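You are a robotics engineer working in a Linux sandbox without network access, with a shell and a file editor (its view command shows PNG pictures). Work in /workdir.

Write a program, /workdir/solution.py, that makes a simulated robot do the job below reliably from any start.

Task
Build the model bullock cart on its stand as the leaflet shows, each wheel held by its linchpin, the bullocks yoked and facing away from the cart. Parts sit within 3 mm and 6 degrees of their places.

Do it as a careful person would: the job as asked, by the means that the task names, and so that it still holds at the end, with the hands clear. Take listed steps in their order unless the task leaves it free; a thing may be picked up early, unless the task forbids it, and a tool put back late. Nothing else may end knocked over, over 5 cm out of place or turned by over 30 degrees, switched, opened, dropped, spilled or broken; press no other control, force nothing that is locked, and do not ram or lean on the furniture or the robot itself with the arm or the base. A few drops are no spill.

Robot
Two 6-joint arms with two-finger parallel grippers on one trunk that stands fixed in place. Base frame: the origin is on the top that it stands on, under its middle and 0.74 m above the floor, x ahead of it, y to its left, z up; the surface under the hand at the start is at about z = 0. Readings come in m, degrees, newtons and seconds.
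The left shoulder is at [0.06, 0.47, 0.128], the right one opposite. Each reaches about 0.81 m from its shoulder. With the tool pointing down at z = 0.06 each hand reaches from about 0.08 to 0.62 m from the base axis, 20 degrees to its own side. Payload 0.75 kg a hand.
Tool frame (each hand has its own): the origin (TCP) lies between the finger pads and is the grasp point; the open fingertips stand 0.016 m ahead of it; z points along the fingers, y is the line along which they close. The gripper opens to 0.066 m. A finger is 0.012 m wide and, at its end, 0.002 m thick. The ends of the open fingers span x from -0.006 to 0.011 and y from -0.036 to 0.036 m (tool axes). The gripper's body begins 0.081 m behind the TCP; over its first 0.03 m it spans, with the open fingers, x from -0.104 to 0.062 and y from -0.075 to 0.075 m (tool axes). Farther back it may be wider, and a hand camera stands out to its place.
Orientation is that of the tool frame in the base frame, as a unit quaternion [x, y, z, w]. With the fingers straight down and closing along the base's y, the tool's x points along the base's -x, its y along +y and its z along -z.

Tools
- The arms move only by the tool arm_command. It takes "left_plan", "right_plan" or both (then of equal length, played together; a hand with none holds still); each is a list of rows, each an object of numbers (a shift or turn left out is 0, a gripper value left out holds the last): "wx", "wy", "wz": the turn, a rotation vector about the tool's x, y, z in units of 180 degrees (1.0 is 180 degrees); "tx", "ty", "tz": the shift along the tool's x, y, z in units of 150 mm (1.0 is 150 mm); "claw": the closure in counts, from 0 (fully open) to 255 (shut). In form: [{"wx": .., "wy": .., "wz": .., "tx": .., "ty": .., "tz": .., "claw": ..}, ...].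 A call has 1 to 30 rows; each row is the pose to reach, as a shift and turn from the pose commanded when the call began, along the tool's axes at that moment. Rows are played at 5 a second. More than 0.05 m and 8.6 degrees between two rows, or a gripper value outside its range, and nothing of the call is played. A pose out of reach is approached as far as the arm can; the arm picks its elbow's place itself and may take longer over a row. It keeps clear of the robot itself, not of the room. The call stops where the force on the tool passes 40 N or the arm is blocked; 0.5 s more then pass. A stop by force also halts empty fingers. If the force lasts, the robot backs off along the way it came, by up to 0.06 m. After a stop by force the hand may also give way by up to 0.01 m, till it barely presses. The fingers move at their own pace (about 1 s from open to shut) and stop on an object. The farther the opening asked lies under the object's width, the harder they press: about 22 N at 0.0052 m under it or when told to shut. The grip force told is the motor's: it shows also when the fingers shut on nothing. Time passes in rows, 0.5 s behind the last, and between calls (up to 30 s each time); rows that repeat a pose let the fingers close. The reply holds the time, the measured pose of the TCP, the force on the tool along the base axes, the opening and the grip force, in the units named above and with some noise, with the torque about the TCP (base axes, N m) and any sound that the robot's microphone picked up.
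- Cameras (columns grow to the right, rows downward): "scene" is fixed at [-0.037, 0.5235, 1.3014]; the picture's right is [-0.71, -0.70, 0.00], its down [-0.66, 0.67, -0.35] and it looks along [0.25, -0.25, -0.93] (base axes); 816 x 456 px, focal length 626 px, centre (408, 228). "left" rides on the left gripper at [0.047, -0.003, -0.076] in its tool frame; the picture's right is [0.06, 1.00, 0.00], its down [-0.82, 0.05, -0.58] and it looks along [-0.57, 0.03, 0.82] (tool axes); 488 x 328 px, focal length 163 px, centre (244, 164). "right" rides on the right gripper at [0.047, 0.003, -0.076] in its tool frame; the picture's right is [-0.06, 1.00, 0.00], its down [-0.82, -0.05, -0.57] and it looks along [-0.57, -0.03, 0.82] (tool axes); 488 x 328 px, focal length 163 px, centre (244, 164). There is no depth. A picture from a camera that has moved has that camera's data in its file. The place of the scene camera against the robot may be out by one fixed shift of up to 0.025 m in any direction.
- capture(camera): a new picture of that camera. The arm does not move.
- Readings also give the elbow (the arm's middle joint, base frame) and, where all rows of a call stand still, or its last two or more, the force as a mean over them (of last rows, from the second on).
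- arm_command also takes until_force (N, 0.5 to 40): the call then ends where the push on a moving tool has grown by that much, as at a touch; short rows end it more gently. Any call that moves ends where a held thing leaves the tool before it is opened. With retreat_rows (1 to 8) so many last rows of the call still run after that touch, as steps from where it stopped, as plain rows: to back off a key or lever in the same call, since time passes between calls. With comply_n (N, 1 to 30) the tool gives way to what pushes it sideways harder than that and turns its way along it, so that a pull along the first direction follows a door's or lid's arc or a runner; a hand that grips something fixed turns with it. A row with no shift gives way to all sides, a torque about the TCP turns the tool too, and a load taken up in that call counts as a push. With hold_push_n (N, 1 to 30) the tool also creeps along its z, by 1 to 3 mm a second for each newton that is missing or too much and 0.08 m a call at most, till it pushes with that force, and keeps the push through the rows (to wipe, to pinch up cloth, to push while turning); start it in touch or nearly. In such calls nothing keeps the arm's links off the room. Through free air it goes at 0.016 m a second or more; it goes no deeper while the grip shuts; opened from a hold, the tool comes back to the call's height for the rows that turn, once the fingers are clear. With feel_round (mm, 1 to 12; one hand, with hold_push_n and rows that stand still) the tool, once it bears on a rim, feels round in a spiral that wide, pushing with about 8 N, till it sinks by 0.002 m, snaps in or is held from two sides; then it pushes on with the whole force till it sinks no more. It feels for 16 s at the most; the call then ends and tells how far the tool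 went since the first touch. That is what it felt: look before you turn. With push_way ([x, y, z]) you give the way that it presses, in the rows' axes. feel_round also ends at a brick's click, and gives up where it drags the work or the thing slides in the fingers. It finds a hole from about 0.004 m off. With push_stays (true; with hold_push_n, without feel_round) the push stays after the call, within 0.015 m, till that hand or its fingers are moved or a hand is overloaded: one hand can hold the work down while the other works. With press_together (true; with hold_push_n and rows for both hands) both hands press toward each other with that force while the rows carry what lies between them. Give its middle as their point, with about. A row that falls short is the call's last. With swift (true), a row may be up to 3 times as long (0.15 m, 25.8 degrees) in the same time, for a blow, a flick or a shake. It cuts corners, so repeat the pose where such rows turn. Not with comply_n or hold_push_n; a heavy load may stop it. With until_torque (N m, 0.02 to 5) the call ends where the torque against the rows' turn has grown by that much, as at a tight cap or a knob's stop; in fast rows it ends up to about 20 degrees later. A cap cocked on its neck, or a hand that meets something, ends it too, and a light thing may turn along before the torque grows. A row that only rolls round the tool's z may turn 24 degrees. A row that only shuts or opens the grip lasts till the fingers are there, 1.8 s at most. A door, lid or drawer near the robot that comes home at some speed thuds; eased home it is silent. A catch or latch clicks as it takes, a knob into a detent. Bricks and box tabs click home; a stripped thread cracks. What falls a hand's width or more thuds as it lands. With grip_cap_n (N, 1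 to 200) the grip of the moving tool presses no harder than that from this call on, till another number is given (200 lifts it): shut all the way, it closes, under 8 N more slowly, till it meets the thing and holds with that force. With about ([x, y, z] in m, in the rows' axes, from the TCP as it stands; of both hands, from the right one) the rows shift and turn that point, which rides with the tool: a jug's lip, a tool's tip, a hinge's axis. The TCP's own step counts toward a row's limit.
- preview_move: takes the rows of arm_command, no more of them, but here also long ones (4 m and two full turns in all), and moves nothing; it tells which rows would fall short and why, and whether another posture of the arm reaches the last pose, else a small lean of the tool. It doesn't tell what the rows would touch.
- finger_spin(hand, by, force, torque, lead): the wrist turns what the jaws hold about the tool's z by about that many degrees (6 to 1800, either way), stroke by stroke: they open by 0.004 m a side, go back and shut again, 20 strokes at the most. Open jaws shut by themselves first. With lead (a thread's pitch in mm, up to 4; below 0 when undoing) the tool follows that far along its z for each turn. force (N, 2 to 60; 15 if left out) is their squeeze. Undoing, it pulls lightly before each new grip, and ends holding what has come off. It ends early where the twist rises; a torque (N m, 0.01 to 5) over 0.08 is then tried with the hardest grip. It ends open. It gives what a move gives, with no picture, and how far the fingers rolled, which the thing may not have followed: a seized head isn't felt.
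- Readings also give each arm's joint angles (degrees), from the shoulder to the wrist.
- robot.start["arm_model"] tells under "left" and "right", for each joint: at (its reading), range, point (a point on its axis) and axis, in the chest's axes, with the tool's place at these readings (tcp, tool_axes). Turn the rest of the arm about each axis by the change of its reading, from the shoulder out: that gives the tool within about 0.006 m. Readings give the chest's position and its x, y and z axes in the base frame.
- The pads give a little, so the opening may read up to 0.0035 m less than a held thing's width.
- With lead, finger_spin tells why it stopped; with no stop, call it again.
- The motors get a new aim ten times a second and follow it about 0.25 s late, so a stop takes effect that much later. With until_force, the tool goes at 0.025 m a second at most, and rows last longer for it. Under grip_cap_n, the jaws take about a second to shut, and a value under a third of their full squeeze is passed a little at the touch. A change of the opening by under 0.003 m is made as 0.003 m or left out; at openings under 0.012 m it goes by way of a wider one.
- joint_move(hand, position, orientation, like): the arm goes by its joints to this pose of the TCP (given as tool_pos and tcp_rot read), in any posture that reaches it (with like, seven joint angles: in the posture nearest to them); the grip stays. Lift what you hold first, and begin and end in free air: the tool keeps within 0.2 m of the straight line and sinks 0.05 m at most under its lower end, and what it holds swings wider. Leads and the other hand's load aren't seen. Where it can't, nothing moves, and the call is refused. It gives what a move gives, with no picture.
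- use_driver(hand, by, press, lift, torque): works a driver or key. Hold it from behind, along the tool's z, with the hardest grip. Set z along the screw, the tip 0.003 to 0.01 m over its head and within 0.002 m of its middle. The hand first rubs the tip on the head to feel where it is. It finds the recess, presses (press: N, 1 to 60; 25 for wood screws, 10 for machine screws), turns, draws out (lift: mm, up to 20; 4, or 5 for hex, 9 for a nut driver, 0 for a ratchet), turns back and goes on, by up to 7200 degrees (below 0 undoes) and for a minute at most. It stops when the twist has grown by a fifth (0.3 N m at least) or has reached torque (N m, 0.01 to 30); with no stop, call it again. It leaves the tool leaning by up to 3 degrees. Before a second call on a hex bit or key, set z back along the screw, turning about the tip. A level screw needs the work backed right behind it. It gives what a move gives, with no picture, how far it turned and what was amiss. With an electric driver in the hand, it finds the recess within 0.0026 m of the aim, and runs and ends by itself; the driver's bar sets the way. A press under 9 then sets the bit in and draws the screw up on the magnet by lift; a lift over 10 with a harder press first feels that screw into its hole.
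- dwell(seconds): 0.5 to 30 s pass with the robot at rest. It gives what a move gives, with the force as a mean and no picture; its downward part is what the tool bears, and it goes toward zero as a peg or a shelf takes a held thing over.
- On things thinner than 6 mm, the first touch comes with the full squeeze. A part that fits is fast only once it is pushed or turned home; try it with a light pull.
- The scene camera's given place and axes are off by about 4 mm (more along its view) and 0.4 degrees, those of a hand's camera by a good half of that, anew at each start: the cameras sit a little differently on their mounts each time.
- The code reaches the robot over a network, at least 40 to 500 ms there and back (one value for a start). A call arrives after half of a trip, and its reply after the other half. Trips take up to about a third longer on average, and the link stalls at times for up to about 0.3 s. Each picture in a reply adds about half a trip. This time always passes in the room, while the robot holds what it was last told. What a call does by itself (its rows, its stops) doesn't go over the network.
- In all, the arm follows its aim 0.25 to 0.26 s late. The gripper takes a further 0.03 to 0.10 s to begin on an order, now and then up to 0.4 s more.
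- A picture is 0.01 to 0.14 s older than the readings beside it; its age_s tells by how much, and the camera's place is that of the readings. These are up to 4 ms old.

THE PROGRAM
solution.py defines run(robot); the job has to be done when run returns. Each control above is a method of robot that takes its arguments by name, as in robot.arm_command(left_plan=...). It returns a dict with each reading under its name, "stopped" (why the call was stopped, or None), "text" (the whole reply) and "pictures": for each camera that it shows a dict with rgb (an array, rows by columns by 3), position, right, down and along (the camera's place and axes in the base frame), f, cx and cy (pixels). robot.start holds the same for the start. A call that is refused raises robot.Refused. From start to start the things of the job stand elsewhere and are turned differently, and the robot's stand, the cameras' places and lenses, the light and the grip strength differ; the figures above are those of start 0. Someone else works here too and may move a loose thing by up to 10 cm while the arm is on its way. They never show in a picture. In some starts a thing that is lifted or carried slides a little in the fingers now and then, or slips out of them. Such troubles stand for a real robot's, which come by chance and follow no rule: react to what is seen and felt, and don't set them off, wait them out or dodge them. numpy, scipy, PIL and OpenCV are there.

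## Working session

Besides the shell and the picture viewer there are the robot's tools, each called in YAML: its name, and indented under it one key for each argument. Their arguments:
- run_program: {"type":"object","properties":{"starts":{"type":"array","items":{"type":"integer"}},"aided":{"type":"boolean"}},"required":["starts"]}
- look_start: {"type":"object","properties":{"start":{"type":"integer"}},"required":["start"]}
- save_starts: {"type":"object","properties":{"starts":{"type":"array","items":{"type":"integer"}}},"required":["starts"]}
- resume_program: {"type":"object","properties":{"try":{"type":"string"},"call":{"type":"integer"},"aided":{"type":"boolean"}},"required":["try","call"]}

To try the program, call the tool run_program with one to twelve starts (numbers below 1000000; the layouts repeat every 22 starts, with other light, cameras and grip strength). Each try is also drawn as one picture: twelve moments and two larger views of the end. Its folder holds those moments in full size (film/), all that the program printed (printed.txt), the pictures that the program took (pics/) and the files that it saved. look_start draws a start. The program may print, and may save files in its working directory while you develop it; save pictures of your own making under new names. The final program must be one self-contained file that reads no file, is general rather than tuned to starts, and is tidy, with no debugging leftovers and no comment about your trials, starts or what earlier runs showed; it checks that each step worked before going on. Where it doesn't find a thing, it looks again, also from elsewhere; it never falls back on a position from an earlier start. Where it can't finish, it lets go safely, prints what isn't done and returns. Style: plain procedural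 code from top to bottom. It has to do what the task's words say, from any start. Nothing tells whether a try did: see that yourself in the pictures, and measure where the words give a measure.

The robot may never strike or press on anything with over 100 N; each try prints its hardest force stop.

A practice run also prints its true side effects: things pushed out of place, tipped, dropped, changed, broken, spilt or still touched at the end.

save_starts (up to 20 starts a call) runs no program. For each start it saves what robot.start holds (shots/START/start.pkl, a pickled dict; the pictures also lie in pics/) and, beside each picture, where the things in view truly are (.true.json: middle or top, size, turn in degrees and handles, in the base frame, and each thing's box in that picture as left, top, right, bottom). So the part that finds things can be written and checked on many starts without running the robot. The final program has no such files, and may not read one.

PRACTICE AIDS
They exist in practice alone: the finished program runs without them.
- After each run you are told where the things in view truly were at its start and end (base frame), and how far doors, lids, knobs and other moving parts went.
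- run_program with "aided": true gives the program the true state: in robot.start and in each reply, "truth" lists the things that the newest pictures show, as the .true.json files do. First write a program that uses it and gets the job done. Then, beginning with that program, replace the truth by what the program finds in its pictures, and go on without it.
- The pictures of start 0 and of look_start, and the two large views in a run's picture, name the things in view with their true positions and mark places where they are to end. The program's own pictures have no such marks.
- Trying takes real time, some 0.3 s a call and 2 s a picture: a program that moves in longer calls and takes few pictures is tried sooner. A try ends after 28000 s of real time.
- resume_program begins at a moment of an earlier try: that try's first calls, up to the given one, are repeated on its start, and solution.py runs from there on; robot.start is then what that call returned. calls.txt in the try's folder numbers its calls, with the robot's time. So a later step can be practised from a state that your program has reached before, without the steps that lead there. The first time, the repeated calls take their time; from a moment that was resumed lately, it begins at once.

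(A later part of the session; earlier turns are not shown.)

```bash
cd /workdir; cat src/p7_planning.py
```

```text
# ---------------------------------------------------------------- the parts and how they may be held


def grips(point, closing, toward, width, leans, depth, cost=0.0, spare=14):
    """Ways to pinch a point, so far behind the fingertips, with the tool leaning about the closing line."""
    found = []
    for lean, s in itertools.product(leans, SIDES):
        ahead = apply(turn(closing, lean * DEG), toward)
        axes = np.c_[np.cross(s * closing, ahead), s * closing, ahead]
        tool = frame(np.array(point) * MM, axes) @ frame((depth * Z - TIP) * MM)
        found.append(Record(tool=tool, pinch=(TIP - depth * Z) * MM, width=width * MM, spare=spare * MM, cost=cost))
    return found


def opening(grip):
    return min(grip.width + grip.spare, FULL_GAP)


ROUND = [turn(Z, angle * DEG) for angle in range(0, 360, 15)]
HALF_TURN = [frame(), turn(Z, np.pi)]
UP, OVER = (0, 0, 0), (90, 0, 0)
LEANS = range(-60, 61, 15)

# twins: turns after which a part looks the same. rests: turns (degrees) in which it may lie.
# feet: points that enter its seat first. depth: how far they go in. tolerance: how well they are aimed.
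# hover: from how far above the seat it is lowered. All in millimetres.
KINDS = {
    "wheel": Record(
        twins=ROUND + [turn(Y, np.pi) @ spin for spin in ROUND], rests=[UP, OVER],
        feet=[(0, 0, 0)], depth=35.5, tolerance=0.7, hover=0,
        grips=grips((0, 36.5, 0), Z, -Y, 5.2, [0], 23.5, 0, 17) + grips((0, 0, 7), Y, -Z, 20.5, [0], 3, 1.5, 10)),
    "pin": Record(
        twins=ROUND, rests=[UP, OVER], feet=[(0, 0, 0)], depth=12.5, tolerance=0.3, hover=38,
        grips=grips((0, 0, 29), Y, -Z, 11.5, [0, 15, 30], 6, 0, 10) + grips((0, 0, 29), Y, -Z, 11.5, [45, 55], 3, 0.5, 9)
        + grips((0, 0, 29), Y, -Z, 11.5, [70, 90, 105], 3, 0.3, 8) + grips((0, 0, 14), Y, -Z, 5.5, [70, 90, 110], 3.5, 0.5, 8)
        + [grip for x in (-2.5, 0, 2.5) for grip in grips((x, 0, 18.5), Z, Y, 37, [0], 3, 1.0 + abs(x) / 8, 10)]),
    "bullock": Record(
        twins=[frame()], rests=[UP, OVER, (-90, 0, 0)], feet=[(-30, 0, 0), (30, 0, 0)], depth=8, tolerance=0.27, hover=15,
        grips=grips((-8, 0, 52), Y, -Z, 25.5, LEANS, 6) + grips((10, 0, 52), Y, -Z, 23, [0, 15, 30, 45, 60], 5, 0.7)
        + grips((-18, 0, 52), Y, -Z, 23, [0, -15, -30, -45, -60], 5, 0.7)
        + [grip for s in SIDES for grip in grips((-8, 0, 52), unit(Y + 0.25 * s * Z), unit(0.25 * s * Y - Z), 26,
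                                                 range(-30, 31, 15), 8, 0.8)
           + grips((-8, 0, 52), Z, s * Y, 33, [-20, 0, 20], 5, 1.5) + grips((0, 0, 4), X, s * Y, 59, [0], 4, 2)]),
    "bed": Record(
        twins=[frame()], rests=[UP, (180, 0, 0)], feet=[(x, 0, 0) for x in PEGS_X], depth=11.5, tolerance=0.45, hover=22,
        grips=grips((-14, 0, 7), Y, -Z, 56, LEANS, 5) + grips((25, 0, 7), Y, -Z, 11.8, [0, 30, 60], 5, 1.5)
        + [grip for x in (-30, -50, -70, -90) for grip in grips((x, 0, 5), Y, Z, 56, [0], 4, 1.5)]
        + [grip for s in SIDES for grip in grips((-50, 24 * s, 6), Z, -s * Y, 12, [0], 12, 2)]),
    "rail": Record(
        twins=HALF_TURN, rests=[UP, OVER], feet=[(-42, 0, 0), (42, 0, 0)], depth=8, tolerance=0.27, hover=15,
        grips=[grip for x in (0, 13, 26, 38) for grip in grips((x, 0, 40), Y, -Z, 4.7, LEANS, 9, x / 50)]
        + [grip for x in (-25, 25) for grip in grips((x, 0, 21.4), Z, Y, 42.5, [0], 1, 1, 10)]),
    "doll": Record(
        twins=ROUND, rests=[UP, OVER], feet=[(0, 0, 0)], depth=8, tolerance=0.5, hover=15,
        grips=grips((0, 0, 21), Y, -Z, 14, [0, 15, 30, 45, 60], 4) + grips((0, 0, 18), Y, -Z, 14, [75, 90], 3.5, 0.3)
        + grips((0, 0, 7), Y, -Z, 14, [90, 110], 3.5, 0.5)),
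    "yoke": Record(
        twins=HALF_TURN + [frame(10 * MM * Z) @ turn(axis, np.pi) for axis in (X, Y)], rests=[UP, (0, 90, 0)],
        feet=[(0, 0, 0)], depth=14, tolerance=0.45, hover=15,
        grips=grips((0, 0, 6), X, -Z, 13, [0, 15, 30, 45], 4) + grips((0, 25, 6), X, -Z, 13, LEANS, 4, 0.5)
        + grips((0, 30, 5), Z, X, 10, [-30, 0, 30], 4, 1)),
}


def new_part(name, kind, form, base, place, way=Z):
    """A part with its seat on a base; way is the direction in which it would come off."""
    part = new_thing(name, form, KINDS[kind].twins, KINDS[kind].rests)
    part.kind, part.base, part.way = KINDS[kind], base, way
    part.done, part.askew, part.tries = False, False, 0
    part.seat = frame(np.array(place) * MM) @ turn(X, np.pi / 2 if kind == "wheel" else 0)
    part.feet, part.depth, part.tolerance = np.array(part.kind.feet) * MM, part.kind.depth * MM, part.kind.tolerance * MM
    part.blind = np.array([blindness(part, grip) for grip in part.kind.grips])
    return part


def blindness(part, grip):
    """A cost for a grip with which the hand's own camera cannot tell where the part's feet are."""
    arm = world.arms[0]
    view = inv(grip.tool @ arm.camera.pose)
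    slope = outline(arm.lens, part.form, view, [(hand_shape(grip.width), inv(arm.camera.pose))]).slope
    carry = adjoint(grip.tool @ frame(TIP * MM))
    doubt = inv(inv(carry @ SLIPPED @ carry.T) + slope.T @ slope / (1 + len(slope) / 50))
    feet = [adjoint(frame(-foot))[:2] for foot in part.feet]
    return 0.8 * np.log1p(max(np.trace(foot @ doubt @ foot.T) for foot in feet) ** 0.5 / part.tolerance)


def list_things():
    """The things of the job; the parts come in the leaflet's order."""
    stand, world.leaflet = new_thing("stand", STAND), new_thing("leaflet", LEAFLET)
    world.landmarks = [stand, new_thing("first board", BOARD, HALF_TURN), new_thing("second board", BOARD, HALF_TURN)]
    sides = (("left", 1), ("right", -1))
    parts = [new_part(side + " wheel", "wheel", WHEEL, stand, (AXLE_X, 44.3 * s, AXLE_Z), s * Y) for side, s in sides]
    parts += [new_part(side + " linchpin", "pin", PIN, stand, (AXLE_X, PIN_Y * s, 50.5)) for side, s in sides]
    parts += [new_part(coat + " bullock", "bullock", bullock(coat), stand, (72, y, 8))
              for coat, y in (("white", -32), ("black", 32))]
    bed = new_part("bed", "bed", BED, stand, (0, 0, 68))
    parts += [bed] + [new_part(side + " rail", "rail", RAIL, bed, (-75, 22 * s, 4)) for side, s in sides]
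    parts += [new_part("doll", "doll", DOLL, bed, (-14, 0, 4)), new_part("yoke", "yoke", YOKE, bed, (YOKE_X, 0, 12))]
    world.stand, world.bed, world.parts = stand, bed, parts


def nearest_seat(part):
    pose, seats = relative(part.base, part)[0], part.seat @ part.twins
    return seats[(seats[:, :3, :3] * pose[:3, :3]).sum((1, 2)).argmax()]


def misfit(part):
    """How far a part is out of its seat along its way and across it, and by what angle it is turned."""
    pose, seat = relative(part.base, part)[0], nearest_seat(part)
    off = apply(pose, part.form.middle) - apply(seat, part.form.middle)
    turned = to_twist(inv(seat) @ pose)[3:]
    out = off @ part.way
    return out, norm(off - out * part.way), norm(turned[:2] if len(part.twins) >= len(ROUND) else turned)


def is_seated(part):
    out, across, angle = misfit(part)
    if part.form is PIN:
        return bool(abs(out) < 2.4 * MM and across < 3.5 * MM and angle < 14 * DEG)
    return bool(max(abs(out), across) < 2.4 * MM and angle < max(4.8 * DEG, 3 * MM / part.form.radius))


def is_on_axle(part):
    out, across, _ = misfit(part)
    return part.way[2] == 0 and abs(out) < part.depth - 3 * MM and across < 4 * MM


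# ---------------------------------------------------------------- planning

STAND_OFF, LET_GO, PASS_COST = 18 * MM, 7 * MM, 2.5


def crowding(clear, least):
    """A cost for balls that are close to something; infinite if one is closer than least."""
    nearest = clear.min(-1)
    cost = np.log1p(np.exp(-np.maximum(clear, 0) / (1.5 * MM)).sum(-1) / 4) + np.clip(2 - nearest / MM, 0, 2)
    return np.where(nearest < least, np.inf, cost)


def cheapest(costs, count):
    return np.argsort(costs)[:min(count, np.isfinite(costs).sum())]


def reach_costs(arm, scene, tools, gap, way):
    """For each of some tool poses, what it costs to have the hand there and to leave along a way."""
    cover, costs = hand_balls(gap), np.full(len(tools), np.inf)
    rough = np.maximum(strain(arm, tools), strain(arm, frame(1.4 * way) @ tools)) + 1 + tools[:, 2, 2]
    rough += np.maximum(norm(tools[:, :3, 3] - SHOULDER[arm.side], axis=1) - 0.56, 0) / 0.04
    best = cheapest(rough, 300)
    best = best[cheapest(rough[best] + crowding(clearances(scene, tools[best], cover[::7]), 0.5 * MM), 10)]
    costs[best] = rough[best]
    for part, least, weight in ((0, 0.5 * MM, 1), (0.2, 1 * MM, 0.4), (0.5, 1.2 * MM, 0.4), (1, 1.2 * MM, 0.4)):
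        best = best[np.isfinite(costs[best])]
        costs[best] += weight * crowding(clearances(scene, frame(way * part) @ tools[best], cover), least)
    return costs


def seat_costs(arm, part, grip, scene):
    base = place_of(part.base)
    way = base[:3, :3] @ part.way * (part.depth + STAND_OFF)
    return grip.cost + reach_costs(arm, scene, base @ part.seat @ part.twins @ grip.tool, grip.width + LET_GO, way)


@lru_cache(200)
def pass_costs(kind, give):
    """For each grip and twin, what it costs to take a part from a hand that has the grip give."""
    giver = np.vstack([hand_balls(give.width - 1 * MM), hand_balls(give.width + LET_GO)])
    scene = Record(tree=cKDTree(giver[:, :3]), slabs=[])
    costs = np.full((len(kind.grips), len(kind.twins)), np.inf)
    for row, take in zip(costs, kind.grips):
        tools = inv(give.tool) @ np.array(kind.twins) @ take.tool
        apart = tools[:, 2, 2] < np.cos(55 * DEG)
        if apart.any():
            shut = hand_balls(take.width - 1 * MM)[1:-len(PALM_BALLS):2]
            clear = clearances(scene, tools[apart], np.vstack([shut, hand_balls(opening(take))[::2]]), -9)
            clear[:, -len(PALM_BALLS) // 2:] -= 12 * MM
            row[apart] = PASS_COST + take.cost + crowding(clear, 2.5 * MM) + 0.3 * abs(tools[apart, 2, 2] + 0.2)
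    return costs


def costs_to_finish(part, passes):
    """For each arm and grip, the cost of seating the part after at most so many hand-overs."""
    scene, grips = obstacles(part), part.kind.grips
    costs = {arm: part.blind + [seat_costs(arm, part, grip, scene).min() for grip in grips] for arm in world.arms}
    for _ in range(passes):
        steps = np.array([pass_costs(part.kind, give).min(1) for give in grips])
        costs = {arm: np.minimum(costs[arm], (steps + costs[arm.other]).min(1)) for arm in world.arms}
    return costs


def vary(costs, part):
    """After failures, the choice is left more and more to chance."""
    return costs + world.chance.uniform(0, min(0.5 * part.tries, 2), np.shape(costs))


def grip_like(grip, **changes):
    return Record(**{**vars(grip), **changes})


def pick_options(arm, part, grip, freedom, scene, way):
    """The costs of a grip on each twin; with some freedom also askew, and with more from any side and opened less.

    The part turns to fit as the fingers shut.
    """
    askew, twins = min(12 * DEG, 4 * MM / grip.width), np.tile(part.twins, (1 + 12 * freedom, 1, 1))
    ranges = np.array([0, 0, 0, askew, 8 * DEG, askew]) * freedom
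    if freedom > 1:
        twins, grip = world.chance.choice(twins, 800), grip_like(grip, spare=7 * MM)
        ranges += (3 * MM, 0, 1.5 * MM, 0, 165 * DEG, 0)
    twists = world.chance.uniform(-ranges, ranges, (len(twins), 6))
    twists[:len(part.twins)] = 0
    tools = twins @ grip.tool @ motions(frame(), grip.pinch, twists)
    costs = reach_costs(arm, scene, place_of(part) @ tools, opening(grip), way) + grip.cost
    costs = vary(costs + norm(twists / (6 * MM, 1, 3 * MM, askew, 1, askew), axis=1), part)
    return [(costs[k], grip_like(grip, tool=tools[k])) for k in cheapest(costs, 10)]


def is_reachable(arm, grip, part, way):
    """Whether the robot would let a hand make a grip, with a little to spare from the arm's base."""
    inward = (SHOULDER[arm.side] - middle_of(part)) * (1, 1, 0)
    if norm(inward) > 0.21:
        return True
    if abs(arm.gap - opening(grip)) > 1.5 * MM:
        set_gap(arm, opening(grip))
    tool = frame(2 * MM * unit(inward)) @ place_of(part) @ grip.tool
    return allowed(arm, [line_between(arm, frame(way * out) @ tool, tool) for out in (1.3, 0.9)])


def ways_on(arm, part, grip, finish):
    """For a part held with a grip: the costs of seating each twin, and of passing it to each grip and twin."""
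    return (seat_costs(arm, part, grip, obstacles(part)) + blindness(part, grip),
            pass_costs(part.kind, grip) + finish[arm.other][:, None])


def plan_pick(part, way):
    """The arm and the grip with which to take a part that lies still."""
    scene, plans = obstacles(), [(np.inf, None, None)]
    for freedom, limit in enumerate((PASS_COST + 2, 4 * PASS_COST, np.inf)):
        finish = costs_to_finish(part, 2 * (freedom > 0))
        options = [(cost + min(finish[arm][g], 10), cost, arm, option)
                   for arm in world.arms for g, grip in enumerate(part.kind.grips)
                   for cost, option in pick_options(arm, part, grip, freedom, scene, way)]
        options = [option for option in sorted(options, key=itemgetter(0))[:100] if option[0] < limit + 3]
        reachable = (option for option in options if is_reachable(*option[2:], part, way))
        for _, cost, arm, grip in itertools.islice(reachable, 1 + 4 * freedom):
            plans.append((cost + min(12, *map(np.min, ways_on(arm, part, grip, finish))), arm, grip))
        cost, arm, grip = min(plans, key=itemgetter(0))
        if cost < limit:
            note("plan", part.name, arm.side, "w", grip.width / MM, grip.tool[:3, 2], len(options), cost, freedom, (place_of(part) @ grip.tool)[:3, 2])
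            return arm, grip
    raise Setback("no way to take the " + part.name)


def plan_held(arm, part):
    """Either the pose in which to seat a held part, or else the grip with which the other hand is to take it."""
    grip = Record(tool=inv(part.pose), width=arm.gap + 0.7 * MM, cost=0)
    seats, passes = (vary(costs, part) for costs in ways_on(arm, part, grip, costs_to_finish(part, 2)))
    note("held", seats.min(), passes.min())
    if seats.min() > max(passes.min(), PASS_COST + 2):
        g, t = np.unravel_index(passes.argmin(), passes.shape)
        return None, grip_like(part.kind.grips[g], tool=part.twins[t] @ part.kind.grips[g].tool)
    if np.isinf(seats.min()):
        raise Setback("no way to seat the " + part.name)
    note("seat", arm.side, seats.min(), (place_of(part.base) @ part.seat @ part.twins[seats.argmin()] @ grip.tool)[:3, 2])
    return part.seat @ part.twins[seats.argmin()], None


def meeting_places(giver, part, grip):
    """Poses of a held part, the best first, at which the other hand can take it with a grip."""
    count = 20000
    poses = np.tile(frame(), (count, 1, 1))
    poses[:, :3, :3] = Rotation.random(count, random_state=world.chance).as_matrix()
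    poses[:, :3, 3] = world.chance.uniform((0.24, -0.08, 0.14), (0.38, 0.08, 0.22), (count, 3))
    gives, takes = poses @ inv(part.pose), poses @ grip.tool
    facing = (takes[:, 1, 2] - gives[:, 1, 2]) * np.sign(SHOULDER[giver.side][1])
    costs = strain(giver, gives) + strain(giver.other, takes) - facing + 0.5 * (gives[:, 2, 2] + takes[:, 2, 2])
    costs += 0.1 * abs(joints_at(giver.side, gives) - giver.joints).max(1)
    best, scene = cheapest(costs, 60), obstacles()
    clear = np.minimum(room(scene, gives[best], load_balls(giver), 0.05),
                       room(scene, takes[best], hand_balls(opening(grip)), 0.05))
    return poses[best[clear > 20 * MM]]


def resting_places(arm, part):
    """Tool poses, the best first, that would leave a held part lying on a free and even place on a board."""
    chance, scene, cover, poses = world.chance, obstacles(), part.cover[::9], []
    for _ in range(3000):
        spot = apply(place_of(chance.choice(world.landmarks[1:])), np.r_[chance.uniform(-0.08, 0.08, 2), 0.017])
        lying = chance.choice(part.rests) @ chance.choice(part.twins)
        poses.append(frame(spot) @ turn(Z, chance.uniform(0, 7)) @ lying)
    poses = np.array(poses)[room(scene, frame(22 * MM * Z) @ poses, cover) > 20 * MM]
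    uneven = np.array([(world.uneven.query(moved(pose, cover)[:, :2])[0] < 15 * MM).mean() for pose in poses])
    tools = (poses @ inv(part.pose))[uneven <= np.percentile(np.r_[uneven, 1], 20)]
    return tools[cheapest(reach_costs(arm, scene, tools, arm.gap + LET_GO, 30 * MM * Z), 5)]
```

```bash
cd /workdir; cat src/p8_actions.py src/p8x_pins.py src/p9_job.py
```

```text
# ---------------------------------------------------------------- taking, passing and seating a part

FINGERTIPS = np.array([TIP]) * MM


def watch(arm, size, watcher=None):
    """Measures how the part lies in the hand, with the hand's own camera and perhaps the other's."""
    part = arm.held
    if arm.gap < 0.8 * MM:
        lose(arm)
        raise Loss("the %s has slipped out of the fingers" % part.name)
    disturb(part, size)
    before = part.pose  # dev
    seen = watcher and look(watcher, part)
    seen = look(arm, part, 0 if seen else 0.65) or seen
    slid = to_twist(frame(-TIP * MM) @ part.pose @ inv(before) @ frame(TIP * MM)) * U6  # dev
    if norm(slid[:3]) > 2 or norm(slid[3:]) > 5: note("SLID", part.name, slid, -place_of(arm)[2, :3])  # dev
    return seen


def confirm(body):
    """Makes sure of where a thing is, and looks for it if it is not where it was."""
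    if body.known and (inspect(body) or inspect(body)):
        return
    say("looking for", body.name)
    if body in world.parts and np.hypot(*misfit(body)[:2]) < body.depth + 2 * STAND_OFF:
        put_in_seat(body)
        if inspect(body) and inspect(body):
            return attach(body, None)
    find(body, [])
    inspect(body)


def close_on(arm, part, grip, way):
    """Brings the open hand in along a way to a grip on the part, and shuts it."""
    def tool(out):
        return frame(way * out) @ place_of(part) @ grip.tool

    set_gap(arm, opening(grip))
    travel(arm, tool(1.3))
    if look(arm, part) is False:
        raise Setback("the %s is not where it was" % part.name)
    try:
        settle(arm, line_between(arm, tool(1.3), tool(0.8)), FINGERTIPS, 0.6, 1.5 * MM, 3)
        if look(arm, part) is False:
            raise Setback("the %s is not where it was" % part.name)
        for _ in range(3):
            line = line_between(arm, tool(0.9), tool(0))
            if off_line(arm, line, FINGERTIPS, 0.8) < 1.1 * MM:
                break
            settle(arm, line, FINGERTIPS, 0.8, 0.7 * MM, 5)
            look(arm, part)
        note("at grip", to_twist(inv(tool(0)) @ place_of(arm)) * U6)
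        set_gap(arm, 0)
        note("gap", arm.gap / MM, grip.width / MM)
        spare = 0.3 * MM if part.parent in world.arms else 3 * MM
        if not max(grip.width - 5 * MM, 1 * MM) < arm.gap < grip.width + spare:
            set_gap(arm, opening(grip))
            raise Setback("the fingers missed the " + part.name)
    except Setback:
        shift(arm, way)
        disturb(part, 1)
        raise
    attach(part, arm)
    arm.held = part


def let_go(arm, way):
    """Opens the fingers a little and draws them off along a way; upward, at first by the shoulder alone."""
    set_gap(arm, arm.gap + LET_GO + 1 * MM)
    arm.held = None
    if unit(way)[2] > 0.99:
        follow(arm, arm.joints - np.outer((0, 5, 10, 14), dip(arm, place_of(arm))))
    return shift(arm, way)


def set_down(arm):
    """Lays what a hand holds on a free place, to be found again later."""
    park(arm.other)
    for tool in resting_places(arm, arm.held):
        if travel_to_any(arm, [frame(25 * MM * Z) @ tool]):
            follow(arm, line_between(arm, place_of(arm), tool))
            lose(arm)
            let_go(arm, 30 * MM * Z)
            return
    raise Setback("no place to lay down the " + arm.held.name)


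def pick(part):
    way = Z * 28 * MM
    arm, grip = plan_pick(part, way)
    park(arm.other)
    close_on(arm, part, grip, way)
    if is_on_axle(part):
        part.goal = nearest_seat(part)
        push_home(arm, part, line_between(arm, place_of(arm), tool_for(part, -1 * MM), 2.5 * MM), None)
        release(arm, part, None)
    else:
        shift(arm, way)
        watch(arm, 1.2)
        note("lifted", to_twist(inv(grip.tool) @ inv(part.pose)) * U6, arm.gap / MM)


def hand_over(giver, part, grip):
    taker, places = giver.other, meeting_places(giver, part, grip)
    if not len(places):
        raise Setback("no place to pass the " + part.name)
    park(taker)
    travel(giver, places[0] @ inv(part.pose))
    watch(giver, 0.5)
    inspect(part)
    back = -(places[0] @ grip.tool)[:3, 2] * 25 * MM
    close_on(taker, part, grip, back)
    if not let_go(giver, -place_of(giver)[:3, 2] * 35 * MM):
        set_gap(giver, 0)
        attach(part, giver)
        giver.held = part
        let_go(taker, back)
        raise Setback("the hands caught on each other")
    watch(taker, 1.2, giver)
    note("passed", to_twist(inv(grip.tool) @ inv(part.pose)) * U6, taker.gap / MM)


def tool_for(part, out):
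    """The pose of the hand that holds a part when that is so far out of its seat."""
    return place_of(part.base) @ frame(part.way * out) @ part.goal @ inv(part.pose)


def show(arm, part):
    """Holds a part out in the open, where the other hand's camera measures how it lies in the fingers."""
    seated = tool_for(part, 0)
    about = frame(-apply(seated @ part.pose, part.form.middle))
    tools = frame((0.3, 0.17 * SHOULDER[arm.side][1], 0.18)) @ np.array(ROUND) @ about @ seated
    costs = strain(arm, tools) + 0.4 * abs(joints_at(arm.side, tools) - joints_at(arm.side, seated)).max(1)
    park(arm.other)
    travel_to_any(arm, tools[cheapest(costs, 4)])
    watch(arm, 0.5)
    seen = 0
    for attempt in range(5):
        if inspect(part):
            seen += 1
        elif not seen:
            watch(arm, attempt)
        note("shown", seen, vagueness(part, arm, part.feet) / MM)
        if seen and vagueness(part, arm, part.feet) < part.tolerance * (0.7 + 0.3 * seen):
            break
    park(arm.other)
    if not seen:
        raise Setback("the %s cannot be made out in the hand" % part.name)


def way_in(arm, part, spare):
    """Lines of readings: one that ends just before the seat, and one on from there a little way into it."""
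    if part.way[2] == 0:
        before = tool_for(part, part.depth + (3 + spare) * MM)
        return (line_between(arm, tool_for(part, part.depth + STAND_OFF), before, 3 * MM),
                line_between(arm, before, tool_for(part, part.depth - 13 * MM), 2.5 * MM))
    # Going down by the shoulder alone leaves the other joints where they have settled.
    tool = tool_for(part, part.depth - 0.7 * MM)
    rim, down = readings_for(arm, tool), dip(arm, tool)
    heights = np.r_[part.kind.hover, np.arange(part.kind.hover - 5, -1, -3.3) + 5][:-1]
    return rim - np.outer(np.r_[heights, 5] + spare, down), rim + np.outer((-4, -2, 0, 1.5, 3), down)


def aim(arm, part, watcher):
    """Brings a part to rest just before its seat. Gives the line on which it is to go in."""
    for attempt in range(10):
        watch(arm, 0.05, watcher)
        before, inside = way_in(arm, part, 0 if attempt else 4)
        feet, doubt = apply(part.pose, part.feet), vagueness(part, arm, part.feet)
        note("aim", off_line(arm, before, feet, 0.1) / MM, "doubt", doubt / MM, vagueness(part, part.base, part.feet) / MM, np.array(misfit(part)) * U6[1:4])
        if max(world.stand.misses, part.base.misses) > 1:
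            raise Setback("the %s is not where it was" % part.base.name)
        if part.misses > 2 + part.tries or doubt > (0.8 + 0.2 * part.tries) * MM + 1.5 * part.tolerance:
            raise Setback("the %s has shifted in the fingers" % part.name)
        tolerance = part.tolerance * min(1 + 0.2 * attempt, 2)
        if attempt == 9 or attempt and off_line(arm, before, feet, 0.1) < 1.15 * tolerance:
            return inside
        settle(arm, before, feet, 0.1, tolerance * (1 if attempt else 3))


def jog(part):
    """Allows for a touch having moved the stand and the part's base."""
    disturb(world.stand, 0.4)
    if part.base is world.bed:
        disturb(world.bed, 0.4)


def push_home(arm, part, line, watcher):
    """Moves a part along a line, and on into its seat for as long as it follows. Gives how far out it stays."""
    before = min(misfit(part)[0], part.depth)
    for overshoot in (0, 1, 2, 2):
        follow(arm, line)
        jog(part)
        watch(arm, 0.4, watcher)
        out = misfit(part)[0]
        note("entered", np.array(misfit(part)) * U6[1:4], "hand", to_twist(inv(tool_for(part, 0)) @ place_of(arm)) * U6)
        if out < 1.5 * MM or out > before - 1.3 * MM and (part.way[2] or out > part.depth / 2):
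            break
        before, end = out, 0.5 * MM if part.way[2] else -overshoot * MM
        line = line_between(arm, place_of(arm), tool_for(part, end), 2.5 * MM)
    return out


def put_in_seat(part):
    put(part, part.seat if part.form is PIN else nearest_seat(part), spread(0.25, 0.6), part.base)
    disturb(part, 1 if part.form is PIN else 0.4)


def check(part, seen=None):
    """Looks at a part until it is clear whether it sits in its place. No single view decides against it."""
    ayes = noes = 0
    for _ in range(7):
        if seen and is_seated(part):
            ayes += 1
            if ayes > noes and vagueness(part, part.base, [part.form.middle]) < (0.45 + 0.15 * ayes) * MM:
                break
        elif seen is not None:
            noes += 1
            if noes > ayes + 1:
                break
            put_in_seat(part)
        seen = inspect(part)
        note("inspected", seen, np.array(misfit(part)) * U6[1:4], vagueness(part, part.base, [part.form.middle]) / MM)
    part.done = ayes > noes and is_seated(part)
    part.askew = part.done and part.form is PIN and not straighten(part)


def rest_on_base(part):
    """Lets a part ride with its base, allowing for it to sink the rest of the way."""
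    sink = np.r_[part.way * misfit(part)[0], 0, 0, 0]
    attach(part, part.base)
    if part.form is PIN:
        put_in_seat(part)
    disturb(part, 0.6)
    loosen(part, own_doubt(part, np.outer(sink, sink), place_of(part.base)))


def release(arm, part, watcher):
    rest_on_base(part)
    let_go(arm, Z * 20 * MM)
    jog(part)
    seen = any([look(camera, part) for camera in (arm, watcher) if camera]) or None
    note("released", seen, np.array(misfit(part)) * U6[1:4], vagueness(part, part.base, [part.form.middle]) / MM)
    check(part, seen)
    if not part.done:
        attach(part, None)
        raise Setback("the %s is not in its place" % part.name)


def seat(arm, part, goal):
    part.goal = goal
    show(arm, part)
    travel(arm, tool_for(part, part.depth + STAND_OFF))
    watch(arm, 0.1)
    arm.bound_for = [tool_for(part, part.depth * k) for k in (0, 0.5, 1)]
    views = good_views(arm.other, part, (0.12, 0.2), arm.bound_for[-1] @ inv(place_of(arm)))
    watcher = arm.other if travel_to_any(arm.other, views) else None
    arm.bound_for = []
    checkpoint("standoff")
    for attempt in range(3):
        # After a miss the aim is scattered a little, in case it has a steady error.
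        scatter = 0.15 * MM * min(attempt + part.tries, 4)
        part.goal = frame(np.cross(part.way, world.chance.normal(size=3)) * scatter) @ goal
        out = push_home(arm, part, aim(arm, part, watcher), watcher)
        if out < 0.53 * part.depth:
            return release(arm, part, watcher)
        say("miss", part.name, out / MM)
        shift(arm, place_of(part.base)[:3, :3] @ part.way * (part.depth + 10 * MM - out))
        jog(part)
        disturb(part, 0.2)
    raise Setback("the %s does not go in" % part.name)


# ---------------------------------------------------------------- setting a linchpin upright
# A linchpin has play in its hole and topples across the axle. Once its head has been eased
# a little past the middle, friction holds it there.

HEAD = 28 * MM * Z
MOST_LEAN, PAST_MIDDLE = 1.8 * MM, 1.1 * MM
ROUND_HEAD, CLEAR_OF_HEAD = 12.6 * MM, 26 * MM


def lean_of(arm, pin):
    """How far the head of a seated linchpin stands off its hole, toward the front of the cart."""
    for _ in range(3):
        put_in_seat(pin)
        if look(arm, pin, 0):
            note("lean", (apply(pin.pose, HEAD) - apply(pin.seat, HEAD)) / MM, vagueness(pin, world.stand, [HEAD]) / MM, true_tilt(pin))
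            return apply(pin.pose, HEAD)[0] - pin.seat[0, 3]
    raise Setback("the %s cannot be made out in its hole" % pin.name)


def plan_nudge(pin):
    """An arm and a pose in the cart's frame with the fingers before and behind the head, the camera outward."""
    tools = np.array([grip.tool for grip in grips(apply(pin.seat, HEAD) / MM, X, -Z, 0, range(-50, 51, 10), 0)])
    inward, scene = tools[:, 1, 0] * pin.seat[1, 3] < 0, obstacles(pin)
    costs = [reach_costs(arm, scene, place_of(world.stand) @ tools, CLEAR_OF_HEAD, 25 * MM * Z) for arm in world.arms]
    costs = vary(np.array(costs) + 1.5 * inward, pin)
    a, t = np.unravel_index(costs.argmin(), costs.shape)
    note("nudge", a, costs[a][t], tools[t][:3, 2], inward[t])
    if np.isinf(costs.min()):
        raise Setback("no way to reach the " + pin.name)
    return world.arms[a], tools[t]


def nudge(arm, pin, tool, side):
    """Shuts the fingers slowly, and not quite, round a place just past the middle from the side the head leans to."""
    for _ in range(6):
        beside = place_of(world.stand) @ frame(-side * PAST_MIDDLE * X) @ tool
        settle(arm, line_between(arm, frame(15 * MM * Z) @ beside, beside), FINGERTIPS, 1, 0.5 * MM, 1)
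        placed_picture(arm, pin)
        off = apply(relative(world.stand, arm)[0], FINGERTIPS)[0] - apply(pin.seat, HEAD)
        if abs(off[0] + side * PAST_MIDDLE) < 0.45 * MM and norm(off) < 3 * MM:
            set_gap(arm, ROUND_HEAD, 10, grip_cap_n=2)
            note("caged", off / MM, arm.gap / MM)
            set_gap(arm, CLEAR_OF_HEAD, grip_cap_n=200)
            return


def straighten(pin):
    """Tells whether a seated linchpin stands upright, after nudging it if need be."""
    for _ in range(3):
        with suppress(Setback):
            arm, tool = plan_nudge(pin)
            above = frame(22 * MM * Z) @ place_of(world.stand) @ tool
            park(arm.other)
            set_gap(arm, CLEAR_OF_HEAD)
            travel(arm, above)
            try:
                for _ in range(6):
                    lean = lean_of(arm, pin)
                    if abs(lean) < MOST_LEAN:
                        return True
                    nudge(arm, pin, tool, np.sign(lean))
            finally:
                follow(arm, line_between(arm, place_of(arm), above))
        say("pin leans")
        pin.tries += 1
    return False


# ---------------------------------------------------------------- the job


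def advance(part):
    """Does the next thing that a part needs."""
    for arm in world.arms:
        if arm.held and arm.held is not part:
            set_down(arm)
    for mark in world.landmarks:
        if mark.misses > 1 and (mark is world.stand or part.parent not in world.arms):
            confirm(mark)
    if part.base is world.bed and world.bed.misses > 1:
        check(world.bed)
    elif part.parent in world.arms:
        goal, grip = plan_held(part.parent, part)
        if grip:
            hand_over(part.parent, part, grip)
        else:
            seat(part.parent, part, goal)
    else:
        confirm(part)
        if is_seated(part):
            rest_on_base(part)
            check(part)
        if not part.done:
            pick(part)


def build():
    """Works through the parts in their order. After every third setback a part is laid down and taken anew."""
    for _ in range(250):
        part = next((part for part in world.parts if not part.done), None)
        if not part:
            return
        try:
            advance(part)
        except (Setback, Loss) as setback:
            say(setback)
            part.tries += 1
            if part.tries > 15:
                raise Defeat(setback) from None
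            if part.tries % 3 == 0 and part.parent in world.arms:
                with suppress(Setback, Loss):
                    set_down(part.parent)
        checkpoint(part.name + " done" * part.done)
    raise Defeat("the work makes no headway")


def review():
    """Looks the whole cart over once more."""
    for part in world.parts:
        disturb(part, 0.5)
        with suppress(Setback):
            check(part)
    note("review", [part.name for part in world.parts if not part.done])


def run(robot):
    set_up(robot)
    list_things()
    try:
        survey()
        checkpoint("survey")
        for _ in range(3):
            build()
            review()
            if all(part.done for part in world.parts):
                break
    except Trouble as trouble:
        print("Stopped:", trouble)
    for arm in world.arms * 3:
        with suppress(Trouble):
            if arm.held:
                set_down(arm)
            park(arm)
    left = [part.name for part in world.parts if part.askew or not part.done]
    print("Not in place: " + ", ".join(left) if left else "The cart is built.")
```

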